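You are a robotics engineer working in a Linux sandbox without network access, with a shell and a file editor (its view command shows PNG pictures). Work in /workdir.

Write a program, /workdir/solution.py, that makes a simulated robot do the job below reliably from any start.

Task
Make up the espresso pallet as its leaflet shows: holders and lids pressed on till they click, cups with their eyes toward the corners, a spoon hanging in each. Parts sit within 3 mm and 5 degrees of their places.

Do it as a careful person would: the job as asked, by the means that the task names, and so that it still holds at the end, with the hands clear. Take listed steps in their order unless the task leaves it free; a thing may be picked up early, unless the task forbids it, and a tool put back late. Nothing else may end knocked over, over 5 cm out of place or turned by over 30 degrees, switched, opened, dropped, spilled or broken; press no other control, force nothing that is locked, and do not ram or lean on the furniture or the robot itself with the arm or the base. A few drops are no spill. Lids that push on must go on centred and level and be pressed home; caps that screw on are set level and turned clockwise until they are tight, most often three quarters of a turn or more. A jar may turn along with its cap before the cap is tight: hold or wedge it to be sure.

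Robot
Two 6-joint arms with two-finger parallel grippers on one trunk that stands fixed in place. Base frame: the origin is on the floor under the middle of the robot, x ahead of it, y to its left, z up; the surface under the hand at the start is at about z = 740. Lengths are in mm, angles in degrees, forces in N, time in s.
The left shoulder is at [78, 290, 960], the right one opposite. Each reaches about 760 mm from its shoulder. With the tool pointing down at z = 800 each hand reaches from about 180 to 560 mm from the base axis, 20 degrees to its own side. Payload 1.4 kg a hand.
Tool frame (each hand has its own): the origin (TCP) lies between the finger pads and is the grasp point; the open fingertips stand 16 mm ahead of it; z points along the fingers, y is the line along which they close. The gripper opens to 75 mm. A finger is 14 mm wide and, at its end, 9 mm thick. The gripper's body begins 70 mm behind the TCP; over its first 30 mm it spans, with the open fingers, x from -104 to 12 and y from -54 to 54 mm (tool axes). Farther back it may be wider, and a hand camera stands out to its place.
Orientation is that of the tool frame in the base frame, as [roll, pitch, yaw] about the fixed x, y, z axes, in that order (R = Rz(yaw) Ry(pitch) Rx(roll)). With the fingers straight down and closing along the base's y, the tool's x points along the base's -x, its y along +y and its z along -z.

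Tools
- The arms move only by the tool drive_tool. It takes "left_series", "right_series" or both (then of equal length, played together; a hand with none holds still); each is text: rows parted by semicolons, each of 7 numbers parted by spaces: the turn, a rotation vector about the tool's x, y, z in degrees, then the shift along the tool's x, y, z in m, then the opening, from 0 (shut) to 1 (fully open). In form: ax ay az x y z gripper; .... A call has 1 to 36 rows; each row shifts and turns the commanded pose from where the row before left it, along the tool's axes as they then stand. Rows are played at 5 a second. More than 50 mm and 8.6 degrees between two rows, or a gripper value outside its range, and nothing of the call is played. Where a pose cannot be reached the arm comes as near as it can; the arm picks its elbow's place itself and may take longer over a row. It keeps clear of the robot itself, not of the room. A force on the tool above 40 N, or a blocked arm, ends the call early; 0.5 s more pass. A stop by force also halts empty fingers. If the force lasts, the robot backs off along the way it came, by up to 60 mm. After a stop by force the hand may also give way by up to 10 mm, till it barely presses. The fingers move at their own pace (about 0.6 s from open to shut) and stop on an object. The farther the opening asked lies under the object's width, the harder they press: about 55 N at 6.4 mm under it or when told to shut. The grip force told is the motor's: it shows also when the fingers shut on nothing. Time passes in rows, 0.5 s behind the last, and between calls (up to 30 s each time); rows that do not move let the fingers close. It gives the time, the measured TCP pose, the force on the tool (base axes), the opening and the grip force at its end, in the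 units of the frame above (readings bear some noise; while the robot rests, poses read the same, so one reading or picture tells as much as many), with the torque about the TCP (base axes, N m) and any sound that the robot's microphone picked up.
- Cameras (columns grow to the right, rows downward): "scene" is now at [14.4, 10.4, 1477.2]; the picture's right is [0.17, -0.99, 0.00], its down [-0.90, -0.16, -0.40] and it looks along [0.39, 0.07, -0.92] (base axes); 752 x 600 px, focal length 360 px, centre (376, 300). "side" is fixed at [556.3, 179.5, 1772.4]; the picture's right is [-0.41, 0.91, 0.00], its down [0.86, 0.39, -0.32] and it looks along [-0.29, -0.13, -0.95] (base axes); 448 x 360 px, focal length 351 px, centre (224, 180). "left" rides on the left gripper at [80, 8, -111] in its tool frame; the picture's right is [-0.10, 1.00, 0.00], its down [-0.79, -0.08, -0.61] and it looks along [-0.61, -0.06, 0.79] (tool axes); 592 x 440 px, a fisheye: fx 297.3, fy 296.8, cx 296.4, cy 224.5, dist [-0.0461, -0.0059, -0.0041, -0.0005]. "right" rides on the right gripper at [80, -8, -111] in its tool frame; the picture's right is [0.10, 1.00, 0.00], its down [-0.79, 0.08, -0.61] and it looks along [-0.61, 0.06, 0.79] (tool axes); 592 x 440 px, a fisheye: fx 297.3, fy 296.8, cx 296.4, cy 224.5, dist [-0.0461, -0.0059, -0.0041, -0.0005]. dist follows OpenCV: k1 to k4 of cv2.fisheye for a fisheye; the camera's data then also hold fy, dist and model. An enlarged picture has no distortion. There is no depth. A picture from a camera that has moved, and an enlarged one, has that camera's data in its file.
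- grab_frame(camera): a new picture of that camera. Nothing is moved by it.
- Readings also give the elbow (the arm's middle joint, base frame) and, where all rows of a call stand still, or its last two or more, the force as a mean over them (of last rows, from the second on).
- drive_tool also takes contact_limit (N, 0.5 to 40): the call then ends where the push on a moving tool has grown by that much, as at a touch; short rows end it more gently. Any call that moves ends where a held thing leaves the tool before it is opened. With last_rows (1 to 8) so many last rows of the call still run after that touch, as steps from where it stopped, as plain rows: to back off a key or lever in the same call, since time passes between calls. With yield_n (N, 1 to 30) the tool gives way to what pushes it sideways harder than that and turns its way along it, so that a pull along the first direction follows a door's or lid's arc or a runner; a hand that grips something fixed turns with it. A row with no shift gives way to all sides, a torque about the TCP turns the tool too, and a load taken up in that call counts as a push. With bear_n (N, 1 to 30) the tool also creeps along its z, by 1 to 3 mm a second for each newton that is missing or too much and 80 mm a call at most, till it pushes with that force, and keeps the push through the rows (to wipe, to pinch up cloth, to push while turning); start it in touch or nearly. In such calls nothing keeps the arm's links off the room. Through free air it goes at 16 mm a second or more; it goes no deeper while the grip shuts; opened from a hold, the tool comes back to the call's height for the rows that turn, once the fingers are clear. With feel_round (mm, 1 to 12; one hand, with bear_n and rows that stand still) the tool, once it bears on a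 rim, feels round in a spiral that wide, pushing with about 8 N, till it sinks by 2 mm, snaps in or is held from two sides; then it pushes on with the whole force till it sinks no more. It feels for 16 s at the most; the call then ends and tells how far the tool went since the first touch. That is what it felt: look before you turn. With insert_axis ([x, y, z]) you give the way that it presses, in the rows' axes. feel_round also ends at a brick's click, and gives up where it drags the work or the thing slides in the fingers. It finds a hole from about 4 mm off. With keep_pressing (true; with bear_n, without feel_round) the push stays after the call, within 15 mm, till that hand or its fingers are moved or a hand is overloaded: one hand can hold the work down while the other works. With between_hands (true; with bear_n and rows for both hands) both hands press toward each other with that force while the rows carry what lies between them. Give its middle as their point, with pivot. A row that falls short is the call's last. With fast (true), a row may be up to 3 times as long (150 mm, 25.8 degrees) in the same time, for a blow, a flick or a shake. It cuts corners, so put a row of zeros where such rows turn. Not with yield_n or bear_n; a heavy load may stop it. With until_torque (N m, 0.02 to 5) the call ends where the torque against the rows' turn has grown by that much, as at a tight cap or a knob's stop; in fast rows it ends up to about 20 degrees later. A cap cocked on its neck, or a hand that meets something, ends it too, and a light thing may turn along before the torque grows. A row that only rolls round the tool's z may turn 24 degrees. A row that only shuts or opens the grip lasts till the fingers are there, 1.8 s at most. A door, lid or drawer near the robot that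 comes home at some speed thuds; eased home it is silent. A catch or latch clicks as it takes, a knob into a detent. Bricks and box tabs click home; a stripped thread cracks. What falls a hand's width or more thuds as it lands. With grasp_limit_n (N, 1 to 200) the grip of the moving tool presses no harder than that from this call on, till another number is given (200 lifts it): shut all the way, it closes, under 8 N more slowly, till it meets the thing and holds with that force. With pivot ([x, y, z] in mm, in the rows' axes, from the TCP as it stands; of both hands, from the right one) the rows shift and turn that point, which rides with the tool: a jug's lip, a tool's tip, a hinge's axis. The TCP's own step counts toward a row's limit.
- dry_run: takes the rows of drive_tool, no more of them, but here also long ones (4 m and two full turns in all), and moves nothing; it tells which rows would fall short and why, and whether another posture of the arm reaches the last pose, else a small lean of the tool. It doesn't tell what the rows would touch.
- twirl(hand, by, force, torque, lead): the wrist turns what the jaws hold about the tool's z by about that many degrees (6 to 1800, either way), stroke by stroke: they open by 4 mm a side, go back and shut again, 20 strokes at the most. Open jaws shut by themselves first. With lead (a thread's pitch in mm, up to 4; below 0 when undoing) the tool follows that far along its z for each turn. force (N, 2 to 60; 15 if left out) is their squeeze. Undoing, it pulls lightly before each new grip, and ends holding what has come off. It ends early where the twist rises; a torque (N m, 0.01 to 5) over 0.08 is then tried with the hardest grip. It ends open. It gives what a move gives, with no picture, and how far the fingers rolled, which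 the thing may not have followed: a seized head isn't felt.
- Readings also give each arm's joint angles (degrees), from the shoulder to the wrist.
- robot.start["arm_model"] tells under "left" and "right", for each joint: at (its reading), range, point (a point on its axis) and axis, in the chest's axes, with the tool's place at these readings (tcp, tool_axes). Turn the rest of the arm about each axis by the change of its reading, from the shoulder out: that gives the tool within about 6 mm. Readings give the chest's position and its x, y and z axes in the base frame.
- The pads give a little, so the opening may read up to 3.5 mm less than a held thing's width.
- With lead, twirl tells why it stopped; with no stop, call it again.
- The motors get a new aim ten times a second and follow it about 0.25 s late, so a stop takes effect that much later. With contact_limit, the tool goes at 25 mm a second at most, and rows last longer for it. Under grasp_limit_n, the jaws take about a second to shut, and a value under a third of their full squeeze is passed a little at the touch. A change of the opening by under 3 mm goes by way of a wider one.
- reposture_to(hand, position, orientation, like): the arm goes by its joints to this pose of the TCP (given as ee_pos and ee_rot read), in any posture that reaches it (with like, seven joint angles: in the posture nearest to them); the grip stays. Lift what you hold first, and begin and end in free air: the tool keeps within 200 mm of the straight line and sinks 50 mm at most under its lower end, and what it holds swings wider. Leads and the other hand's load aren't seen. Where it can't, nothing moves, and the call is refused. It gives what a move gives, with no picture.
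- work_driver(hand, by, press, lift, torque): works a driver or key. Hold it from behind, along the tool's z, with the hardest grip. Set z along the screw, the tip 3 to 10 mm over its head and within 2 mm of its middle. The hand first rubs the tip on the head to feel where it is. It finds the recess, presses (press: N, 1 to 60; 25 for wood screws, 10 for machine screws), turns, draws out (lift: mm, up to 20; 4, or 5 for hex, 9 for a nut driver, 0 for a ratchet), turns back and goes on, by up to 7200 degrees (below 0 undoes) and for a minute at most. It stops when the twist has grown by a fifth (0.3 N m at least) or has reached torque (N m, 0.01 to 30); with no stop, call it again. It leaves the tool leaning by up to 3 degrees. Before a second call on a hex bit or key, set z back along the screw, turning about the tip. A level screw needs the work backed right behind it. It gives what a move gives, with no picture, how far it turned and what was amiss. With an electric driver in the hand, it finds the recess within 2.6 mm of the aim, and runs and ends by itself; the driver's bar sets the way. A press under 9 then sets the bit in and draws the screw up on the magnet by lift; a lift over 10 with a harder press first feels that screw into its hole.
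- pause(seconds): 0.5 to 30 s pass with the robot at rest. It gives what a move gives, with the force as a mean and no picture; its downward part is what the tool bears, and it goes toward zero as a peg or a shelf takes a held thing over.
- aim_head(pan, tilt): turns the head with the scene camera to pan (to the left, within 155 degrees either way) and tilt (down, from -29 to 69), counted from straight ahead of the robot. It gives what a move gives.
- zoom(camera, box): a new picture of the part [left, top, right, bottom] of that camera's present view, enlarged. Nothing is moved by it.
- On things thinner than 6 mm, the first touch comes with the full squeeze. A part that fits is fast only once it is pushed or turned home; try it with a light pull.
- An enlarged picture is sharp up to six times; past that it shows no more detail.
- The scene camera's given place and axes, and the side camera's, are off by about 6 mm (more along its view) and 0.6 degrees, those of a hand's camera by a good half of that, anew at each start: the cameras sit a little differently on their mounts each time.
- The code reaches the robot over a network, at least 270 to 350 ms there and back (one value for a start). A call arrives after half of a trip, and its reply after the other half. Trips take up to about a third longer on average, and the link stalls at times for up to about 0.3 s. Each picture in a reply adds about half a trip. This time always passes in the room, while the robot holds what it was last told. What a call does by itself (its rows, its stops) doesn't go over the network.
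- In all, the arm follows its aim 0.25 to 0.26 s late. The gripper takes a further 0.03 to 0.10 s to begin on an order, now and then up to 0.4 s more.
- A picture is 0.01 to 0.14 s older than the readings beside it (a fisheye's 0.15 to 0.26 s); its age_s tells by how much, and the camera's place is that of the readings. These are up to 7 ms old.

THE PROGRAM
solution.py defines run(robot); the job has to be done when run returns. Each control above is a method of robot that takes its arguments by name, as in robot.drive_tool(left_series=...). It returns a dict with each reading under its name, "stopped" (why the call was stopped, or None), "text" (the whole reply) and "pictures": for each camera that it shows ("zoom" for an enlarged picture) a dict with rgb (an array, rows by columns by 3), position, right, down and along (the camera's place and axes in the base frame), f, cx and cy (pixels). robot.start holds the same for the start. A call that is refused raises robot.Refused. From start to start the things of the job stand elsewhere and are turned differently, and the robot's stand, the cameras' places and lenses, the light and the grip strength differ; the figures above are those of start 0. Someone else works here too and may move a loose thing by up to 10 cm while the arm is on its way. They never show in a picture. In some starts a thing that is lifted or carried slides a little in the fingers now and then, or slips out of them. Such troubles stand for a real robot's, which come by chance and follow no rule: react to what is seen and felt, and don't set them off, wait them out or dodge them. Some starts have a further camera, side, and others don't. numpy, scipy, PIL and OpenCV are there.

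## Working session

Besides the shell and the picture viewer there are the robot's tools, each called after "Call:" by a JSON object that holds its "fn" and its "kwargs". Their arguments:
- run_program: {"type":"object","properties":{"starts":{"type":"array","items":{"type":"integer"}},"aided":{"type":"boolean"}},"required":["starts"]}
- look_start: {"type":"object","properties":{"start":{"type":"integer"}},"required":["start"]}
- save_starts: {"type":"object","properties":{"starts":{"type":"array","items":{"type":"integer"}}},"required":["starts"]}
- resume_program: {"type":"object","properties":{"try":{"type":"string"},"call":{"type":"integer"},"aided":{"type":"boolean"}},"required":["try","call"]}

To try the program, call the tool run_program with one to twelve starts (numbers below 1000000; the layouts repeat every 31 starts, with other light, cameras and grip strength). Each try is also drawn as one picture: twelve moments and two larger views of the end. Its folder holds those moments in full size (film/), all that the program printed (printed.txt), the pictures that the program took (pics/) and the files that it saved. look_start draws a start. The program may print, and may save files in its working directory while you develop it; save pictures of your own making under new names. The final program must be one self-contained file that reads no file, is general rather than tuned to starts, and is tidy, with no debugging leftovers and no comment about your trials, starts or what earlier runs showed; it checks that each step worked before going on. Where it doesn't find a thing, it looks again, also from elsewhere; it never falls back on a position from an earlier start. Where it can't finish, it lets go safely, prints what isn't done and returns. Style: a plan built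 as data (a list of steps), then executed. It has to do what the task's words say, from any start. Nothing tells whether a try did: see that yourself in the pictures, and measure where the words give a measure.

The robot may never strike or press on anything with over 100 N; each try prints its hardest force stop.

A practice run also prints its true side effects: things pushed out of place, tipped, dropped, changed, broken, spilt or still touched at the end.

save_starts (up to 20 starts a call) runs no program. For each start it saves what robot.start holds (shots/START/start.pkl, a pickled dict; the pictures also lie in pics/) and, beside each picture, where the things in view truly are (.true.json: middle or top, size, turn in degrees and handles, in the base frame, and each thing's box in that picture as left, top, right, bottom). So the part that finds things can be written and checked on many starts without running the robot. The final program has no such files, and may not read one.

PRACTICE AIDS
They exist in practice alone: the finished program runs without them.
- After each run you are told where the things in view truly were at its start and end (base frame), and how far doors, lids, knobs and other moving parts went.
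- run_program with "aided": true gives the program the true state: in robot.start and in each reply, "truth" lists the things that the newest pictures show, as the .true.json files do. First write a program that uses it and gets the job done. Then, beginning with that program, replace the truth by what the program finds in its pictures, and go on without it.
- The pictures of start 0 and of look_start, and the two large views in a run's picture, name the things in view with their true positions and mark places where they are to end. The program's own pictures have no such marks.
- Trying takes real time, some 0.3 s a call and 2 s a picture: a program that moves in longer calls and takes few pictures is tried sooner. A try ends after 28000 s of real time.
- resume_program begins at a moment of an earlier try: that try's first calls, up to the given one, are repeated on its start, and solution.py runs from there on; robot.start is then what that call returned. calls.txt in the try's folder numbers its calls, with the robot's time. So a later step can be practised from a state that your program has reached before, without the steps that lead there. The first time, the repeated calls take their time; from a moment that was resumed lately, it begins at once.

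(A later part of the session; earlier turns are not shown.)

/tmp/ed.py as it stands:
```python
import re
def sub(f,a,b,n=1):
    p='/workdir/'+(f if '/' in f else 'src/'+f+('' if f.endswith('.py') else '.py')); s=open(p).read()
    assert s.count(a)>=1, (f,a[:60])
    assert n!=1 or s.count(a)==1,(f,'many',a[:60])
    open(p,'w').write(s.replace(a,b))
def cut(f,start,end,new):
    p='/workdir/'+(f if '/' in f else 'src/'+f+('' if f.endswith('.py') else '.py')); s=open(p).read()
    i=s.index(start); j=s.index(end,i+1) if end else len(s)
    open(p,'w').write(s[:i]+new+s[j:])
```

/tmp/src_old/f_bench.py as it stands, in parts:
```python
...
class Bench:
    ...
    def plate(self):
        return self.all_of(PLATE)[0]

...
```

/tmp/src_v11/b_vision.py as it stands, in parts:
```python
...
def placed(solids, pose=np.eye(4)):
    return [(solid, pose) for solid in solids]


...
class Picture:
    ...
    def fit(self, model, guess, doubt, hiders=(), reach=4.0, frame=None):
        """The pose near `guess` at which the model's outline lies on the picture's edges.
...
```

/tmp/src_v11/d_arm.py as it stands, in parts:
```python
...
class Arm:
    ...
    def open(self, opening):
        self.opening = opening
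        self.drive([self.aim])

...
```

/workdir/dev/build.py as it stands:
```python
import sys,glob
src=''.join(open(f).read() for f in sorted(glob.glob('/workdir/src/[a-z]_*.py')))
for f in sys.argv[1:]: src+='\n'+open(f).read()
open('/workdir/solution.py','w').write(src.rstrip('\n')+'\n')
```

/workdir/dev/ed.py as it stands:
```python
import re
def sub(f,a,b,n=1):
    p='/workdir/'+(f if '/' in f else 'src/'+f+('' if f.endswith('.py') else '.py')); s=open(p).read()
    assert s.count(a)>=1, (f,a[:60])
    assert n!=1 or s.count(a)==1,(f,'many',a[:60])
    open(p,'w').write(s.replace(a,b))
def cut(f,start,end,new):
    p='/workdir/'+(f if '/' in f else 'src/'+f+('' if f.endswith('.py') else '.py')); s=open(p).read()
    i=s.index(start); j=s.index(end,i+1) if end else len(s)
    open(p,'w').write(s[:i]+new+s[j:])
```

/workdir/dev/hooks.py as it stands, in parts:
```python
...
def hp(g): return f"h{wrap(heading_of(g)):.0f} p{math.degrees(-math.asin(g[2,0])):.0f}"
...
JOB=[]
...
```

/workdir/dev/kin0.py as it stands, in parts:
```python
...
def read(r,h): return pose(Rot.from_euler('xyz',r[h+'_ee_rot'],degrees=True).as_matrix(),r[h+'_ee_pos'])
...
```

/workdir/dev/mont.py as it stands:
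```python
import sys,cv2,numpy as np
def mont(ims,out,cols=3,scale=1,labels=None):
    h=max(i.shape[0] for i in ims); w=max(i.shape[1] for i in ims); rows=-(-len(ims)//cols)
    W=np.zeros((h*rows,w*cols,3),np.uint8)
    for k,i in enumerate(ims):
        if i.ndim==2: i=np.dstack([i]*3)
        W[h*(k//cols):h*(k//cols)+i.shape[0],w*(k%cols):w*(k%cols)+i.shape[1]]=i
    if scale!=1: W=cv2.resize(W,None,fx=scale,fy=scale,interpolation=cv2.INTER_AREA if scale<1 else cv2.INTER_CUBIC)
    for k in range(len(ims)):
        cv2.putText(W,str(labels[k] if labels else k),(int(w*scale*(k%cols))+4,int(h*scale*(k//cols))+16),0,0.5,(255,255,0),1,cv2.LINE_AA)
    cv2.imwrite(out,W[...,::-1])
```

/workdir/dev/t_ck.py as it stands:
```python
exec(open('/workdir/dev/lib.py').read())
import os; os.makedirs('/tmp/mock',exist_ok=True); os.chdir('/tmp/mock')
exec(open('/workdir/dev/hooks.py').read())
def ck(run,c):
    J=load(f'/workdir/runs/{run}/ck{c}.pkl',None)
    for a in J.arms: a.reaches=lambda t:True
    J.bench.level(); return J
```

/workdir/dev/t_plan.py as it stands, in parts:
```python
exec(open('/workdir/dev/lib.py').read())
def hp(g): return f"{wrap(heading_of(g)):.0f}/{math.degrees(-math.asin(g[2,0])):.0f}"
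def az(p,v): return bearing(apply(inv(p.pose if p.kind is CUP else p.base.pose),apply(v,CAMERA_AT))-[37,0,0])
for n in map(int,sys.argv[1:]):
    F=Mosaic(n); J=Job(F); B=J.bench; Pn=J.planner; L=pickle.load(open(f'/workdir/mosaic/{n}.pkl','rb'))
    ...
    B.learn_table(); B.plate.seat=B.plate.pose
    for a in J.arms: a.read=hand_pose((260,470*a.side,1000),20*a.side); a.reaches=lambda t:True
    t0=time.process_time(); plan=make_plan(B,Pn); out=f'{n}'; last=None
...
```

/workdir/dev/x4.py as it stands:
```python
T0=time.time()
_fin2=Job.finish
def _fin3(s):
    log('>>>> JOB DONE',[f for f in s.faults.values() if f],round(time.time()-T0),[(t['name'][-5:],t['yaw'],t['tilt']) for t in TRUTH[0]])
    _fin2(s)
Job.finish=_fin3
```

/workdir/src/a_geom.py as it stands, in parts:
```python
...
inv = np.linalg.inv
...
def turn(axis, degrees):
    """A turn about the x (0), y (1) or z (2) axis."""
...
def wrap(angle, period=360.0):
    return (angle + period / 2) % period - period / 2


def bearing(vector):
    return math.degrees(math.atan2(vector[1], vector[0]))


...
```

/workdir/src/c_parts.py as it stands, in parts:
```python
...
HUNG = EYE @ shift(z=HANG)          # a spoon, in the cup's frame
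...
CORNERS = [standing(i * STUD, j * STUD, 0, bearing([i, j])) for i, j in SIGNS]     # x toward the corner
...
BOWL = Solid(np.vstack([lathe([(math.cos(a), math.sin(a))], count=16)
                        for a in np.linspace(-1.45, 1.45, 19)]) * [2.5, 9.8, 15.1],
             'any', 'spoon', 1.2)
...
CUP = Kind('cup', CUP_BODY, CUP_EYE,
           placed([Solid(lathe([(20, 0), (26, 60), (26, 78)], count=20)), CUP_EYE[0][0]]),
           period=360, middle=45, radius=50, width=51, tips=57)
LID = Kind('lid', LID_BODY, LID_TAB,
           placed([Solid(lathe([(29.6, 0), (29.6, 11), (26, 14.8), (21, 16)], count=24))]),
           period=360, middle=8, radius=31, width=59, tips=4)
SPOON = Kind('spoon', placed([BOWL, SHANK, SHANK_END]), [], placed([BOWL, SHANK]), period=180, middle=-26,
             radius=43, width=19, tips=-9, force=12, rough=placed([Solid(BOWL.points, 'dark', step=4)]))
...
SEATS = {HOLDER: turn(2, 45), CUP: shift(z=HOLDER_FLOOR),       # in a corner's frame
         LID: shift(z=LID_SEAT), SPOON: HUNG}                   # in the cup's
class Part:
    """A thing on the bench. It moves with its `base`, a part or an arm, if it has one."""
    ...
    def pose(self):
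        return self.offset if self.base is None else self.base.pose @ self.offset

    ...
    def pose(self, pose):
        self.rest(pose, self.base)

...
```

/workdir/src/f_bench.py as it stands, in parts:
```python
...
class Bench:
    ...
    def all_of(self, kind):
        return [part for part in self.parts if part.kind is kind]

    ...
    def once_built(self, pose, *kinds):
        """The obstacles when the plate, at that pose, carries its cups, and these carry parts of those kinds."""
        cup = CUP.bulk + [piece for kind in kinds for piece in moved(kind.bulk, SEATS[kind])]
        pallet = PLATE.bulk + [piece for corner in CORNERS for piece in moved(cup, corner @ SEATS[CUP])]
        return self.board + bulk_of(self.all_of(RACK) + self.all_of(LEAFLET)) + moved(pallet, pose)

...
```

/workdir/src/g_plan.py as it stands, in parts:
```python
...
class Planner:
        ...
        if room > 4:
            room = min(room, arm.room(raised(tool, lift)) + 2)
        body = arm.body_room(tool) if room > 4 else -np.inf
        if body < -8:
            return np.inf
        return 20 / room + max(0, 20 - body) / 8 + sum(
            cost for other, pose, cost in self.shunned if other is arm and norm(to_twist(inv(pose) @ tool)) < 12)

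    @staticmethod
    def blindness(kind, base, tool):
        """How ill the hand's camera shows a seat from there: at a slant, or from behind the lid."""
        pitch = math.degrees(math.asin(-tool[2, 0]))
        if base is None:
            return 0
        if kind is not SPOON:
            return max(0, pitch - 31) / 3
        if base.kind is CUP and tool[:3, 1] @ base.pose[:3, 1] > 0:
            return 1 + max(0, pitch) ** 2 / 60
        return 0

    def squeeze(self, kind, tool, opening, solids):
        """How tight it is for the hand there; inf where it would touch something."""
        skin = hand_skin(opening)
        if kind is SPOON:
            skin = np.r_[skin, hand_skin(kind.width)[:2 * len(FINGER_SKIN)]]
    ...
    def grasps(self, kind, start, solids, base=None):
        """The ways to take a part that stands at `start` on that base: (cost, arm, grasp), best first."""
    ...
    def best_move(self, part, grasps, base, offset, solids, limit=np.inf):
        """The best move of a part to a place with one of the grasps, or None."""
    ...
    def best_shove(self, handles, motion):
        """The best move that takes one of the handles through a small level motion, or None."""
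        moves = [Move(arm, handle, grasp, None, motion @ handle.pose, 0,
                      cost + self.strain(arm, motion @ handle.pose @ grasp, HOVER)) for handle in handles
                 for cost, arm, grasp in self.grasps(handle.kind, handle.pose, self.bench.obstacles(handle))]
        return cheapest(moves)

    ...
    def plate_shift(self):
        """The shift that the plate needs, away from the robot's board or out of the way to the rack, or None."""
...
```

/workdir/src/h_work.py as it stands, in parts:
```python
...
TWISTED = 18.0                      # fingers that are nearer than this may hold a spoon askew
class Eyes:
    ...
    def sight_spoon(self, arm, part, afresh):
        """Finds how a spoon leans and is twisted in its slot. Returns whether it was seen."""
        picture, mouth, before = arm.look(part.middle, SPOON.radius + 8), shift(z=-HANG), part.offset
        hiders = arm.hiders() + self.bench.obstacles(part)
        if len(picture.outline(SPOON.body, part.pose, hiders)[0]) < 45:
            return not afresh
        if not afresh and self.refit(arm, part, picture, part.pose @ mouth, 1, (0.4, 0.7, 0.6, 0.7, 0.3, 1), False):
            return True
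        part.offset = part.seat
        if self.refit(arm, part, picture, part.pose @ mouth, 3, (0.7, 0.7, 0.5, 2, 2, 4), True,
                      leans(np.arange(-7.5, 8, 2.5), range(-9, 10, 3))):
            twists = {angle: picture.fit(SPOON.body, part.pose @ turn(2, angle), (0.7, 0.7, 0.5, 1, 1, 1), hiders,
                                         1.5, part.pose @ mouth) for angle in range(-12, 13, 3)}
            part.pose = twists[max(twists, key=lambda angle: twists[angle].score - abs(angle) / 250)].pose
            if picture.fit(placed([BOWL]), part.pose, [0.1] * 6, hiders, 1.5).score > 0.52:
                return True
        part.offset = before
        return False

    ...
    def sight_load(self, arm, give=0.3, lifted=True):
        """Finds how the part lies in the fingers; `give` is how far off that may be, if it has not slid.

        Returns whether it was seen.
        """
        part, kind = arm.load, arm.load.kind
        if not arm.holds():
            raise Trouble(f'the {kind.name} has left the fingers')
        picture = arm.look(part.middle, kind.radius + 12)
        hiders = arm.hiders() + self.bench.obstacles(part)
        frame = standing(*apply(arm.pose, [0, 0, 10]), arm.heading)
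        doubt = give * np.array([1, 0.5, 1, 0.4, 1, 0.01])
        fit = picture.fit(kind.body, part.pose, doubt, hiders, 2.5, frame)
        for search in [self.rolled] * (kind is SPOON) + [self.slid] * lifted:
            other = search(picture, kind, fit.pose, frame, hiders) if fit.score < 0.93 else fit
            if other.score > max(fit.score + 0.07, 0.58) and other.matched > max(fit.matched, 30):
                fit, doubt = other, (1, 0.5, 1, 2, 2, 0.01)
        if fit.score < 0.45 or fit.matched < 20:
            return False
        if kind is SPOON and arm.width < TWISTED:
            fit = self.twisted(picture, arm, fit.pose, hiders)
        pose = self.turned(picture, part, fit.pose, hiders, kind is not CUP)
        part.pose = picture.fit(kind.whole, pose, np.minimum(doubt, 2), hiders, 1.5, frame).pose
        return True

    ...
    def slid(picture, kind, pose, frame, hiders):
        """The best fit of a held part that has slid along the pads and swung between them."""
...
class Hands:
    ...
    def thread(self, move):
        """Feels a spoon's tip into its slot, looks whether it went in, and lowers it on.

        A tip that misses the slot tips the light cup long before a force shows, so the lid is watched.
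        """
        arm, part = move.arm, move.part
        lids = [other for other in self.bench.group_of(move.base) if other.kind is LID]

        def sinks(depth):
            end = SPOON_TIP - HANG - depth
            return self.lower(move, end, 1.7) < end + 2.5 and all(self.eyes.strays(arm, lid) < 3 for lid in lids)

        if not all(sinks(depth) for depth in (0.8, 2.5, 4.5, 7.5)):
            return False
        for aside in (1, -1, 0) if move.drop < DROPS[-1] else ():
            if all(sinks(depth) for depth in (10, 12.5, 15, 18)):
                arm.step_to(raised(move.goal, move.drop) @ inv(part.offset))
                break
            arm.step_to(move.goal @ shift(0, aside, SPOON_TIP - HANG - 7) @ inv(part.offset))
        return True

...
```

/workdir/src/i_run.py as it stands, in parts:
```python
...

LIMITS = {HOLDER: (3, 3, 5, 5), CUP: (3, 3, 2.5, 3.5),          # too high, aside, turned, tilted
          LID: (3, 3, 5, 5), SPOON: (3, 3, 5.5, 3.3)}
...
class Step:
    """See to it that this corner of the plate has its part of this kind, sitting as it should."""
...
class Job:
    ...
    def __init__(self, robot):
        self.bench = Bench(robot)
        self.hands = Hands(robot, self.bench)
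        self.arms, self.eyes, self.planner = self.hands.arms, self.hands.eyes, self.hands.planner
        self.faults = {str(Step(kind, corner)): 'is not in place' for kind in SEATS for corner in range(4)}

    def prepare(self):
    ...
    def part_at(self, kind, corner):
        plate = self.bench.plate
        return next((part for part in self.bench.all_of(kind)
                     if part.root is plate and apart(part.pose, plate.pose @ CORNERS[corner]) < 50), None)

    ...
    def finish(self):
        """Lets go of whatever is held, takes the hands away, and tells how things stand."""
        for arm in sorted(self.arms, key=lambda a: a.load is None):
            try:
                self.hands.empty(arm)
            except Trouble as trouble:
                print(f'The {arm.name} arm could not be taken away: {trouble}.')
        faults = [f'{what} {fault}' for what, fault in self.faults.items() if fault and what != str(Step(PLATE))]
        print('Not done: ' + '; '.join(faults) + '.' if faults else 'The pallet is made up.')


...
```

```bash
cd /workdir; cat > /tmp/e3.py <<'EOF'
exec(open('/workdir/dev/ed.py').read())
cut('h_work','    @staticmethod\n    def twisted(','    @staticmethod\n    def slid(',"""    @staticmethod
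    def twisted(picture, arm, pose, hiders):
        \"\"\"The best fit of a spoon that may have turned about its own length between the pads.\"\"\"
        was = wrap(90 - bearing((inv(pose) @ arm.pose)[:3, 1]), 180)
        fits = {angle: picture.fit(SPOON.body, pose @ turn(2, angle - was), (0.5, 0.5, 0.5, 1, 1, 1), hiders, 1.5, pose)
                for angle in (0, 8, -8, 12, -12, 16, -16, 20, -20)}
        return fits[max(fits, key=lambda angle: fits[angle].score - abs(angle) / 400 - abs(angle - was) / 800)]

""")
sub('h_work',"if kind is SPOON and arm.width < TWISTED:","if kind is SPOON and lifted and arm.width < TWISTED:")
EOF
python3 /tmp/e3.py; awk -F'[][]' '$2>=630 && $2<=668' runs/025_start17/log.txt | cut -c1-200; grep -n "spoon" runs/025_start16/log.txt | grep '>>>>' | head -5; grep -h "FAULT the cup" runs/02[45]*/log.txt | cut -c1-100
```

```text
[630]  drive {'grasp_limit_n': 12} F [-0.6, 1.4, -0.4] z 860.3 w 18.0  
[631] sight_load spoon True w18.0 t6.3 d[0.2 0.1 0.1 -0.1 0.3 0. ] 0.96/53 0.91/50
[633] stays cup True 0.95/75
[634] sight_load spoon True w18.0 t0.1 d[0.1 -0.1 0.1 -0. -0.1 0. ] 0.96/82 0.97/83 0.74/65 0.94/80
[637] refit plate True [368.3 72.9 767.9] y-0.3 t0.6 d[-0.4 6.2 -1.1 0.3] 0.91/487 0.90/486 0.81/855
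[638] refit cup True [412.9 115.4 773.6] y46.7 t0.6 d[-0.1 0.3 0.4 -0.7] 0.98/80 0.99/102 0.90/190
[639] sight_load spoon True w17.6 t2.3 d[0.5 -0.2 0.3 -1.5 -0.3 0. ] 0.87/73 0.87/73 0.71/63 0.86/72
[642] refit plate True [367.8 72.1 767.9] y-0.5 t0.6 d[-0.4 -0.9 -0. -0.2] 0.84/440 0.82/796
[643] refit cup True [412.5 114.5 773.8] y46.4 t0.7 d[-0.1 0.1 0. -0.1] 0.99/84 0.91/84 0.91/175
[644] sight_load spoon True w17.6 t0.6 d[-0. -0. 0. -0. -0. 0.] 0.86/72 0.87/73 0.79/69 0.83/70
[646] refit plate True [367.6 72. 767.7] y-0.5 t0.7 d[-0.2 -0.1 -0.1 -0.1] 0.87/451 0.82/798
[647] refit cup True [412.4 114.4 773.7] y46.4 t0.7 d[0.1 0. 0.1 0.1] 0.99/81 0.95/86 0.91/172
[648] sight_load spoon True w17.6 t0.8 d[0. -0. 0. -0. -0. 0.] 0.79/66 0.83/70 0.70/62 0.83/70
[649] line_up n13 0 [0.5 0.3 60.2 -0.1 -0. -0. ] 
[654] lower [0.3 -0.1 52.1 -0.2 -0. 0.1] 
[655] strays 0.5 1.00/61
[655] lower [0.3 -0.8 51.7 -0.1 0.1 0.1] 
[656] strays 0.5 1.00/61
[658] lower [0.3 -0.2 49.4 -0.2 -0. 0.1] 
[659] strays 0.0 1.00/63
[661] lower [0. -0.3 46.6 -0.1 -0.1 0.2] 
[662] strays 0.5 1.00/64
[664] lower [-1.2 -0.9 43.2 -0.2 0.4 0.1] 
[665] strays 6.2 0.80/51
[666]  drive  F [-6.0, 2.0, -2.2] z 902.2 w 0.1 row 2 the held thing left the tool; the commanded pose is now the measured one ['heard: thud']
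[666] seat spoon EXC n17 
[666] !! Trouble with the spoon at corner 1: the left arm was stopped: stopped in row 2 (left hand): the held thing left the tool; the commanded pose is now the measured one.
324:[516] survey >>>> spoon [-1.7 -0.6 -0.3 5. -4.2 -4.9] az46 c2 truth [] [] 0.97/37
367:[578] survey >>>> spoon [1.3 -0.2 -0.1 2. 4. -0.8] az-47 c2 truth [] [] 0.93/37
417:[647] survey >>>> spoon [-2.1 -0.6 -0.4 3.4 -5.8 1.6] az-42 c2 truth [] [] 1.00/40
457:[709] survey >>>> spoon [-1.6 0.1 0.1 -0.4 -4.6 -0.7] az40 c2 truth [] [] 0.95/42
500:[772] survey >>>> spoon [-2.2 0.2 -0.3 -0.9 -6.6 -0.3] az41 c2 truth [] [] 0.95/38
[836] inspect >>>> FAULT the cup at corner 2 is aside by 3.3 mm 
[1031] inspect >>>> FAULT the cup at corner 2 is turned by 2.7 degrees 
[972] inspect >>>> FAULT the cup at corner 4 is turned by 3.2 degrees 
[837] inspect >>>> FAULT the cup at corner 2 is too high or low by 3.5 mm 
[849] inspect >>>> FAULT the cup at corner 2 is too high or low by 3.9 mm 
[870] inspect >>>> FAULT the cup at corner 2 is too high or low by 4.0 mm 
[891] inspect >>>> FAULT the cup at corner 2 is too high or low by 3.5 mm 
[899] inspect >>>> FAULT the cup at corner 1 is too high or low by 3.4 mm 
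[921] inspect >>>> FAULT the cup at corner 1 is too high or low by 3.7 mm 
[941] inspect >>>> FAULT the cup at corner 1 is too high or low by 3.9 mm 
[959] inspect >>>> FAULT the cup at corner 1 is too high or low by 3.8 mm 
[1050] inspect >>>> FAULT the cup at corner 2 is too high or low by 4.2 mm 
[1062] inspect >>>> FAULT the cup at corner 2 is too high or low by 4.5 mm 
[1099] inspect >>>> FAULT the cup at corner 1 is too high or low by 4.2 mm 
[933] inspect >>>> FAULT the cup at corner 1 EXC 
[953] inspect >>>> FAULT the cup at corner 4 is turned by 4.7 degrees 
```

```bash
cd /workdir; cat > /tmp/e4.py <<'EOF'
exec(open('/workdir/dev/ed.py').read())
sub('h_work',"""            part.pose = twists[max(twists, key=lambda angle: twists[angle].score - abs(angle) / 250)].pose
            if picture.fit(placed([BOWL]), part.pose, [0.1] * 6, hiders, 1.5).score > 0.52:
                return True""","""            fit = twists[max(twists, key=lambda angle: twists[angle].score - abs(angle) / 250)]
            if fit.score > 0.6 and picture.fit(placed([BOWL]), fit.pose, [0.1] * 6, hiders, 1.5).score > 0.52:
                part.pose = fit.pose
                return True""")
sub('h_work',"(10, 12.5, 15, 18)","(9.2, 11, 13, 15.5, 18)")
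sub('i_run',"CUP: (3, 3, 2.5, 3.5), ","CUP: (5, 3, 2.5, 3.5), ")
sub('i_run',"""        self.faults = {str(Step(kind, corner)): 'is not in place' for kind in SEATS for corner in range(4)}
""","""        self.faults = {}            # what was last found wrong with each part of the pallet
""")
sub('i_run',"""        faults = [f'{what} {fault}' for what""","""        self.faults.update({str(Step(kind, corner)): 'is not in place' for kind in SEATS for corner in range(4)
                            if self.part_at(kind, corner) is None})
        faults = [f'{what} {fault}' for what""")
EOF
python3 /tmp/e4.py; export OMP_NUM_THREADS=1 OPENBLAS_NUM_THREADS=1
cat > dev/t_bar2.py <<'EOF'
exec(open('/workdir/dev/t_ck.py').read())
import builtins; P=builtins.print
for run,c in (('024_start13',80),('025_start44',81),('024_start14',80),('025_start17',82)):
    J=ck(run,c); B=J.bench; Pn=J.planner; t0=time.process_time()
    mo=Pn.plate_shift(); P(run,None if mo is None else mo[:2,3],f'{time.process_time()-t0:.0f}s')
    if mo is None: continue
    m=Pn.best_shove([p for p in B.parts if p.base is B.plate],mo); P(m and (m.arm.name,hp(m.grasp),m.cost)); B.plate.pose=mo@B.plate.pose
    P('again',Pn.plate_shift())
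    for c in range(4):
        cup=Part(CUP,B.plate.pose@CORNERS[c]@SEATS[CUP]); so=B.once_built(B.plate.pose,LID)
        P(c,[ (lambda m: m and round(m.cost))(Pn.best_move(s,Pn.grasps(SPOON,s.pose,so),cup,HUNG,so)) for s in B.all_of(SPOON)])
EOF
(timeout 300 python3 dev/t_bar2.py > /tmp/a.txt 2>&1 & timeout 300 python3 dev/t_mock.py 3 1 0.05 > /tmp/b.txt 2>&1; wait); cat /tmp/a.txt; tail -8 /tmp/b.txt | cut -c1-250
```

```text
024_start13 [-18.5  32. ] 17s
('left', 'h75 p8', np.float64(1.9080775099266927))
again None
0 [43, 43, 43, 35]
1 [None, 61, 44, 35]
2 [None, 13, 10, 9]
3 [7, 7, 8, 8]
025_start44 [-18.5  32. ] 17s
('left', 'h75 p8', np.float64(1.9099460521334044))
again None
0 [43, 43, 43, 38]
1 [None, 61, 44, 37]
2 [None, 12, 10, 9]
3 [7, 8, 8, 8]
024_start14 None 0s
025_start17 None 1s
[53] Trouble with the holder at corner 3: mock trouble 49.
[68] Trouble with the holder at corner 3: mock trouble 57.
[97] Trouble with the cup at corner 3: mock trouble 83.
[150] Trouble with the cup at corner 2: mock trouble 71.
[325] Trouble with the spoon at corner 1: mock trouble 90.
[469] The pallet is made up.
```

```bash
cd /workdir; export OMP_NUM_THREADS=1 OPENBLAS_NUM_THREADS=1
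python3 - <<'EOF'
s=open('/workdir/dev/t_plan.py').read()
i=s.index("for n in map(int"); j=s.index("    for a in J.arms: a.read=")
s=s[:i].replace("exec(open('/workdir/dev/lib.py').read())","exec(open('/workdir/dev/t_ck.py').read())\nprint=builtins.print")+"for n in sys.argv[1:]:\n    J=ck(n.split(':')[0],int(n.split(':')[1])); B=J.bench; Pn=J.planner; JOB[:]=[J]; J.index=0\n"+s[j:]
open('/workdir/dev/t_plan2.py','w').write(s)
EOF
(timeout 400 python3 dev/t_plan2.py 024_start13:80 > /tmp/a.txt 2>&1 & timeout 400 python3 dev/t_plan2.py 025_start44:81 > /tmp/b.txt 2>&1; wait); cat /tmp/a.txt /tmp/b.txt | cut -c1-600
```

```text
024_start13:80 0s
  holder:; SLIDE [-18.  32.] ('left', '75/8', 2);; r15/16(4); r0/24(4); r-15/-0(3); 20s
  cup: l-165/8(3); l150/8(2); l135/-8(5); l-150/8(3); 10s
  lid: l150/8(4); l-150/-0(4); l-60/24(5); l-90/-8(7)!the hand has; 13s
  spoon: r0/31/15H-180c(7) l0/8/8H0c(11); r0/38/15H-180c(7) l-180/-0/8H-0c(10)!the hand has; l0/45/15H-180c(9); r0/45/8H-180c(8); 17s
  check: [tw 2 re l0/8/8(13) Sl90/8(4) SNONE az r-47/25,r-2/25] [tw 2 re l0/-0/8(10) Sl-90/8(3) Sl-180/-24(6) az l47/25,l2/-10] [tw 2 re l-180/8/15(8) Sl-90/8(3) Sl-180/16(2) az l47/25,l2/25] [tw 2 re l-180/-0/8(8) Sl90/8(3) Sr-180/16(2) az r43/25,r-47/25] 9s
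025_start44:81 0s
  holder:; SLIDE [-18.  32.] ('left', '75/8', 2);; r15/16(4); r0/24(4); r-15/-0(3); 19s
  cup: l150/8(2); l150/8(2); l135/-8(6); l-15/-0(6); 10s
  lid: l150/8(4); l-150/-0(4); l-60/24(5); l-90/-8(8); 14s
  spoon: r0/31/15H-180c(7) l-180/-0/8H0c(10); r0/38/15H-180c(8) l0/8/8H0c(11); l0/45/15H180c(9); r0/45/8H-180c(8); 17s
  check: [tw 2 re l0/-0/8(10) Sl-90/8(3) Sl-180/-16(6) az l46/25,l1/-10] [tw 2 re l0/8/8(13) Sl90/8(4) SNONE az r-47/25,r-2/25] [tw 2 re l-180/8/15(8) Sl-90/8(3) Sl-180/16(2) az l46/25,l1/25] [tw 2 re l-180/-0/8(8) Sl90/8(3) Sr-180/16(2) az r43/25,r-2/25] 9s
```

```bash
cd /workdir; ls dev/CK 2>/dev/null; python3 dev/build.py dev/hooks.py dev/x4.py; python3 -c "import ast;ast.parse(open('solution.py').read())"; cp -r src /tmp/src_v12
```

```text
(no output)
```

Call:
{"fn": "run_program", "kwargs": {"starts": [75,19,20,21]}}

```text
start 75: the program ran to its end; ended at 2235 s after 1160 calls; force stops 0; side effects: none; picture: runs/026_start75/film.png
truly, at the start (base frame, mm): pallet plate middle [386.0, 91.0, 756.0], turned -93.0 degrees; espresso cup middle [348.0, 243.0, 779.0], turned 94.0 degrees; mocha spoon middle [593.0, -4.0, 789.0], turned 178.0 degrees; espresso cup middle [358.0, 335.0, 779.0], turned 145.0 degrees; mocha spoon middle [592.0, -42.0, 789.0], turned 178.0 degrees; espresso cup middle [458.0, 254.0, 779.0], turned -74.0 degrees; mocha spoon middle [590.0, -80.0, 789.0], turned 178.0 degrees; espresso cup middle [487.0, 354.0, 779.0], turned 171.0 degrees; mocha spoon middle [589.0, -118.0, 789.0], turned 178.0 degrees; cup holder middle [332.0, -240.0, 752.0], turned 99.0 degrees; espresso lid middle [616.0, 354.0, 748.0], turned 100.0 degrees; cup holder middle [336.0, -71.0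, 752.0], turned 155.0 degrees; espresso lid middle [585.0, 261.0, 748.0], turned 50.0 degrees; cup holder middle [461.0, -102.0, 752.0], turned -85.0 degrees; espresso lid middle [556.0, 169.0, 748.0], turned 109.0 degrees; cup holder middle [516.0, -211.0, 752.0], turned 179.0 degrees
truly, at the end (base frame, mm): pallet plate middle [375.0, 120.0, 756.0], turned -92.0 degrees; espresso cup middle [422.0, 69.0, 811.0], turned -47.0 degrees; mocha spoon middle [307.0, 194.0, 823.0], turned 128.0 degrees; espresso cup middle [425.0, 165.0, 811.0], turned 42.0 degrees; mocha spoon middle [303.0, 51.0, 823.0], turned -138.0 degrees; espresso cup middle [325.0, 72.0, 811.0], turned -138.0 degrees; mocha spoon middle [447.0, 185.0, 823.0], turned 42.0 degrees; espresso cup middle [328.0, 172.0, 811.0], turned 133.0 degrees; mocha spoon middle [440.0, 49.0, 823.0], turned 133.0 degrees; cup holder middle [330.0, 78.0, 780.0], turned 88.0 degrees; espresso lid middle [416.0, 75.0, 847.0], turned -48.0 degrees; cup holder middle [419.0, 161.0, 780.0], turned 87.0 degrees; espresso lid middle [334.0, 166.0, 847.0], turned 133.0 degrees; cup holder middle [333.0, 164.0, 780.0], turned -2.0 degrees; espresso lid middle [331.0, 77.0, 847.0], turned -138.0 degrees; cup holder middle [416.0, 75.0, 780.0], turned 177.0 degrees
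truly, parts that move: blue mailer left inner wall turns from 90 (shut) to 0 (open) degrees: 0 at the start, 0 to 0 on the way, 0 at the end
[451] Trouble with the lid at corner 1: the cup is not as it was.
[1159] The pallet is made up.

start 19: the program ran to its end; ended at 619 s after 372 calls; force stops 0; side effects: none; picture: runs/026_start19/film.png
truly, at the start (base frame, mm): pallet plate middle [414.0, -17.0, 756.0], turned -22.0 degrees; espresso cup middle [509.0, 120.0, 779.0], turned -54.0 degrees; mocha spoon middle [462.0, -208.0, 789.0], turned 141.0 degrees; espresso cup middle [580.0, 225.0, 779.0], turned -58.0 degrees; mocha spoon middle [438.0, -237.0, 789.0], turned 141.0 degrees; espresso cup middle [614.0, 101.0, 779.0], turned 136.0 degrees; mocha spoon middle [414.0, -267.0, 789.0], turned 141.0 degrees; espresso cup middle [682.0, 153.0, 779.0], turned 36.0 degrees; mocha spoon middle [390.0, -296.0, 789.0], turned 141.0 degrees; cup holder middle [236.0, -112.0, 752.0], turned -171.0 degrees; espresso lid middle [732.0, 74.0, 748.0], turned 113.0 degrees; cup holder middle [181.0, -191.0, 752.0], turned -167.0 degrees; espresso lid middle [705.0, -46.0, 748.0], turned -110.0 degrees; cup holder middle [262.0, -249.0, 752.0], turned 55.0 degrees; espresso lid middle [629.0, -101.0, 748.0], turned 55.0 degrees; cup holder middle [347.0, -208.0, 752.0], turned -139.0 degrees
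truly, at the end (base frame, mm): pallet plate middle [415.0, -14.0, 756.0], turned -22.0 degrees; espresso cup middle [509.0, 120.0, 779.0], turned -54.0 degrees; mocha spoon middle [462.0, -208.0, 789.0], turned 141.0 degrees; espresso cup middle [580.0, 225.0, 779.0], turned -58.0 degrees; mocha spoon middle [438.0, -237.0, 789.0], turned 141.0 degrees; espresso cup middle [614.0, 101.0, 779.0], turned 136.0 degrees; mocha spoon middle [414.0, -267.0, 789.0], turned 141.0 degrees; espresso cup middle [682.0, 153.0, 779.0], turned 36.0 degrees; mocha spoon middle [390.0, -296.0, 789.0], turned 141.0 degrees; cup holder middle [390.0, 42.0, 780.0], turned -112.0 degrees; espresso lid middle [732.0, 74.0, 748.0], turned 113.0 degrees; cup holder middle [181.0, -191.0, 752.0], turned -167.0 degrees; espresso lid middle [705.0, -46.0, 748.0], turned -110.0 degrees; cup holder middle [470.0, 10.0, 780.0], turned 158.0 degrees; espresso lid middle [629.0, -101.0, 748.0], turned 55.0 degrees; cup holder middle [439.0, -70.0, 780.0], turned 68.0 degrees
[289] Trouble with the holder at corner 4: the holder is not where it was.
[316] Trouble with the holder at corner 4: the holder is not where it was.
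[346] Trouble with the holder at corner 4: the holder is not where it was.
[368] Stopped: the holder at corner 4 could not be placed.
[371] Not done: the holder at corner 4 is not in place; the cup at corner 1 is not in place; the cup at corner 2 is not in place; the cup at corner 3 is not in place; the cup a

start 20: the program ran to its end; ended at 2039 s after 1053 calls; force stops 0; side effects: none; picture: runs/026_start20/film.png
truly, at the start (base frame, mm): pallet plate middle [361.0, 62.0, 756.0], turned -93.0 degrees; espresso cup middle [289.0, 202.0, 779.0], turned -165.0 degrees; mocha spoon middle [556.0, -103.0, 789.0], turned 175.0 degrees; espresso cup middle [296.0, 300.0, 779.0], turned 85.0 degrees; mocha spoon middle [553.0, -141.0, 789.0], turned 175.0 degrees; espresso cup middle [459.0, 211.0, 779.0], turned 162.0 degrees; mocha spoon middle [550.0, -179.0, 789.0], turned 175.0 degrees; espresso cup middle [396.0, 300.0, 779.0], turned -86.0 degrees; mocha spoon middle [546.0, -217.0, 789.0], turned 175.0 degrees; cup holder middle [308.0, -144.0, 752.0], turned -134.0 degrees; espresso lid middle [491.0, 311.0, 748.0], turned 95.0 degrees; cup holder middle [395.0, -264.0, 752.0], turned -109.0 degrees; espresso lid middle [576.0, 263.0, 748.0], turned -172.0 degrees; cup holder middle [288.0, -257.0, 752.0], turned 172.0 degrees; espresso lid middle [561.0, 159.0, 748.0], turned 85.0 degrees; cup holder middle [411.0, -97.0, 752.0], turned -123.0 degrees
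truly, at the end (base frame, mm): pallet plate middle [361.0, 61.0, 756.0], turned -93.0 degrees; espresso cup middle [310.0, 16.0, 811.0], turned -138.0 degrees; mocha spoon middle [295.0, 134.0, 823.0], turned 134.0 degrees; espresso cup middle [414.0, 108.0, 811.0], turned 39.0 degrees; mocha spoon middle [287.0, -4.0, 823.0], turned -138.0 degrees; espresso cup middle [315.0, 112.0, 811.0], turned 132.0 degrees; mocha spoon middle [430.0, -11.0, 823.0], turned -43.0 degrees; espresso cup middle [409.0, 11.0, 811.0], turned -47.0 degrees; mocha spoon middle [435.0, 125.0, 823.0], turned -141.0 degrees; cup holder middle [406.0, 102.0, 780.0], turned 88.0 degrees; espresso lid middle [316.0, 22.0, 847.0], turned -139.0 degrees; cup holder middle [320.0, 106.0, 780.0], turned 177.0 degrees; espresso lid middle [321.0, 106.0, 847.0], turned 133.0 degrees; cup holder middle [316.0, 21.0, 780.0], turned 177.0 degrees; espresso lid middle [403.0, 17.0, 847.0], turned -47.0 degrees; cup holder middle [402.0, 16.0, 780.0], turned 87.0 degrees
[1052] The pallet is made up.

start 21: the program ran to its end; ended at 2476 s after 1303 calls; force stops 0; side effects: none; picture: runs/026_start21/film.png
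truly, at the start (base frame, mm): pallet plate middle [368.0, 158.0, 756.0], turned -90.0 degrees; espresso cup middle [519.0, 102.0, 779.0], turned -101.0 degrees; mocha spoon middle [549.0, 17.0, 789.0], turned -176.0 degrees; espresso cup middle [310.0, 414.0, 779.0], turned 32.0 degrees; mocha spoon middle [552.0, -21.0, 789.0], turned -176.0 degrees; espresso cup middle [358.0, 303.0, 779.0], turned -44.0 degrees; mocha spoon middle [555.0, -59.0, 789.0], turned -176.0 degrees; espresso cup middle [401.0, 401.0, 779.0], turned -95.0 degrees; mocha spoon middle [558.0, -97.0, 789.0], turned -176.0 degrees; cup holder middle [312.0, -13.0, 752.0], turned -61.0 degrees; espresso lid middle [537.0, 434.0, 748.0], turned 177.0 degrees; cup holder middle [327.0, -130.0, 752.0], turned -112.0 degrees; espresso lid middle [515.0, 344.0, 748.0], turned 162.0 degrees; cup holder middle [535.0, -182.0, 752.0], turned 100.0 degrees; espresso lid middle [559.0, 222.0, 748.0], turned 179.0 degrees; cup holder middle [428.0, -108.0, 752.0], turned 119.0 degrees
truly, at the end (base frame, mm): pallet plate middle [369.0, 158.0, 756.0], turned -90.0 degrees; espresso cup middle [417.0, 206.0, 811.0], turned 47.0 degrees; mocha spoon middle [298.0, 226.0, 823.0], turned 138.0 degrees; espresso cup middle [419.0, 110.0, 811.0], turned -45.0 degrees; mocha spoon middle [300.0, 88.0, 823.0], turned -135.0 degrees; espresso cup middle [321.0, 110.0, 811.0], turned -135.0 degrees; mocha spoon middle [437.0, 224.0, 824.0], turned -129.0 degrees; espresso cup middle [320.0, 205.0, 811.0], turned 137.0 degrees; mocha spoon middle [438.0, 91.0, 823.0], turned 135.0 degrees; cup holder middle [412.0, 115.0, 780.0], turned -93.0 degrees; espresso lid middle [412.0, 200.0, 847.0], turned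 47.0 degrees; cup holder middle [412.0, 201.0, 780.0], turned 90.0 degrees; espresso lid middle [326.0, 200.0, 847.0], turned 136.0 degrees; cup holder middle [326.0, 201.0, 780.0], turned 91.0 degrees; espresso lid middle [413.0, 116.0, 847.0], turned -46.0 degrees; cup holder middle [326.0, 115.0, 780.0], turned 1.0 degrees
[271] Trouble with the cup at corner 2: the cup is not where it was.
[1302] Not done: the spoon at corner 1 is tilted by 5.6 degrees.
```

```bash
cd /workdir; grep -v "  drive\|refit plate" runs/026_start19/log.txt | cut -c1-210 | awk -F'[][]' '$2<=70 || $2>=255' | head -120
```

```text
[4] search_for Head plate [(([421., -21.]), -22)] 
[21] search_for Head holder [None, (([268., -252.]), -36), (([353., -212.]), 41), (([242., -115.]), 9)] 
[38] search_for Head cup [None, (([584., 227.]), -58), (([628., 90.]), 136), (([512., 122.]), -54)] 
[43] search_for Head lid [(([535., -159.]), -125), (([639., -107.]), 55), (([717., -51.]), -112), (([745., 69.]), 115)] 
[45] search_for Head leaflet [(([665., -202.]), -46)] 
[48] search_for Head rack [(([434., -257.]), -39)] 
[60] calibrate 6 e [0.6 -0.3 0.1 0.3 0.9 3.6 6.7 1. 0. 0.4 0. -0.2] m [-1.1 0. -2.8] 
[256] sight_load holder True w53.8 t0.7 d[0.9 0.4 -0. 0.2 0.1 0. ] 0.89/62 0.88/61 0.65/53 0.93/174
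[259] sight_load holder True w53.8 t0.4 d[-0. 0. -0.1 -0. -0. 0.1] 0.89/62 0.88/61 0.60/49 0.91/172
[263] sight_load holder True w53.8 t0.7 d[0. -0. -0. -0. -0. -0.] 0.87/61 0.86/59 0.60/49 0.91/171
[266] sight_load holder True w53.8 t0.7 d[0. 0. -0. -0. -0. 0.] 0.84/59 0.87/60 0.56/46 0.90/170
[269] sight_load holder True w53.8 t0.6 d[-0. -0. 0.1 0. 0. 0. ] 0.86/60 0.83/57 0.59/48 0.90/169
[270] line_up n13 0 [-0.5 -0.8 8.7 0. 0.1 -0.1] 
[276] lower [0.2 -0.4 0.4 -0.3 0.1 -0.2] 
[277] seat holder True n7 
[282] refit holder True [395.7 40.1 771. ] y68.1 t0.6 d[-0.2 0.1 -0.3 -0.1] 0.90/80 0.76/55 0.95/165
[282] survey >>>> holder [0.1 0.2 -0.3 -0.1 -0.4 -0.1] az105 c1 truth [] [] 0.95/165
[282] #### checkpoint 7 the holder at corner 4
[283]  dry every row is in reach
[284]  dry every row is in reach
[284] choose ==== move right holder [187. -194.3] h-15 p-24 -> [363.9 -39.9 767. ] H165 base plate drop 0 cost 5.4 t465.7 cpu142 
[289] refit holder False [187. -194.3 740. ] y12.4 t0.0 d[0. 0. 0. 0.] 0.07/2 0.10/3
[289] !! Trouble with the holder at corner 4: the holder is not where it was.
[300] search_for Head holder [None] 
[307] search_for Head holder [None] 
[310] search_for Arm holder [(([186., -195.]), 13)] 
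[311]  dry every row is in reach
[311] choose ==== move right holder [186.3 -194.9] h0 p-16 -> [363.9 -39.9 767. ] H180 base plate drop 0 cost 7.1 t510.4 cpu152 
[316] refit holder False [186.3 -194.9 740. ] y12.5 t0.0 d[0. 0. 0. 0.] 0.41/12 0.41/12
[316] !! Trouble with the holder at corner 4: the holder is not where it was.
[327] search_for Head holder [None] 
[334] search_for Head holder [None] 
[337] search_for Arm holder [(([186., -195.]), 13)] 
[338]  dry every row is in reach
[339]  dry right hand would fall short: row 7, 8, 9, 10 (row 7: the arm would meet the other arm; sho
[340]  dry every row is in reach
[340] choose ==== move left holder [186.3 -194.7] h0 p-16 -> [363.9 -39.9 767. ] H-90 base plate drop 0 cost 8.8 t556.8 cpu161 
[344] refit holder True [184.4 -196.9 743.9] y12.9 t0.3 d[-1.9 -2.3 3.9 0.2] 0.69/52 0.58/32 0.76/139
[346] refit holder False [184.4 -196.9 743.9] y12.9 t0.3 d[0. 0. 0. 0.] 0.41/16 0.41/16
[346] !! Trouble with the holder at corner 4: the holder is not where it was.
[358] search_for Head holder [None] 
[365] search_for Head holder [None] 
[368] search_for Arm holder [(([186., -194.]), 13)] 
[368] !! Stopped: the holder at corner 4 could not be placed.
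[368] >>>> JOB DONE ['is not in place'] 842 []
[371] !! Not done: the holder at corner 4 is not in place; the cup at corner 1 is not in place; the cup at corner 2 is not in place; the cup at corner 3 is not in place; the cup at corner 4 is not in place; the
[372] END t 618.4 cpu 172.569722129
```

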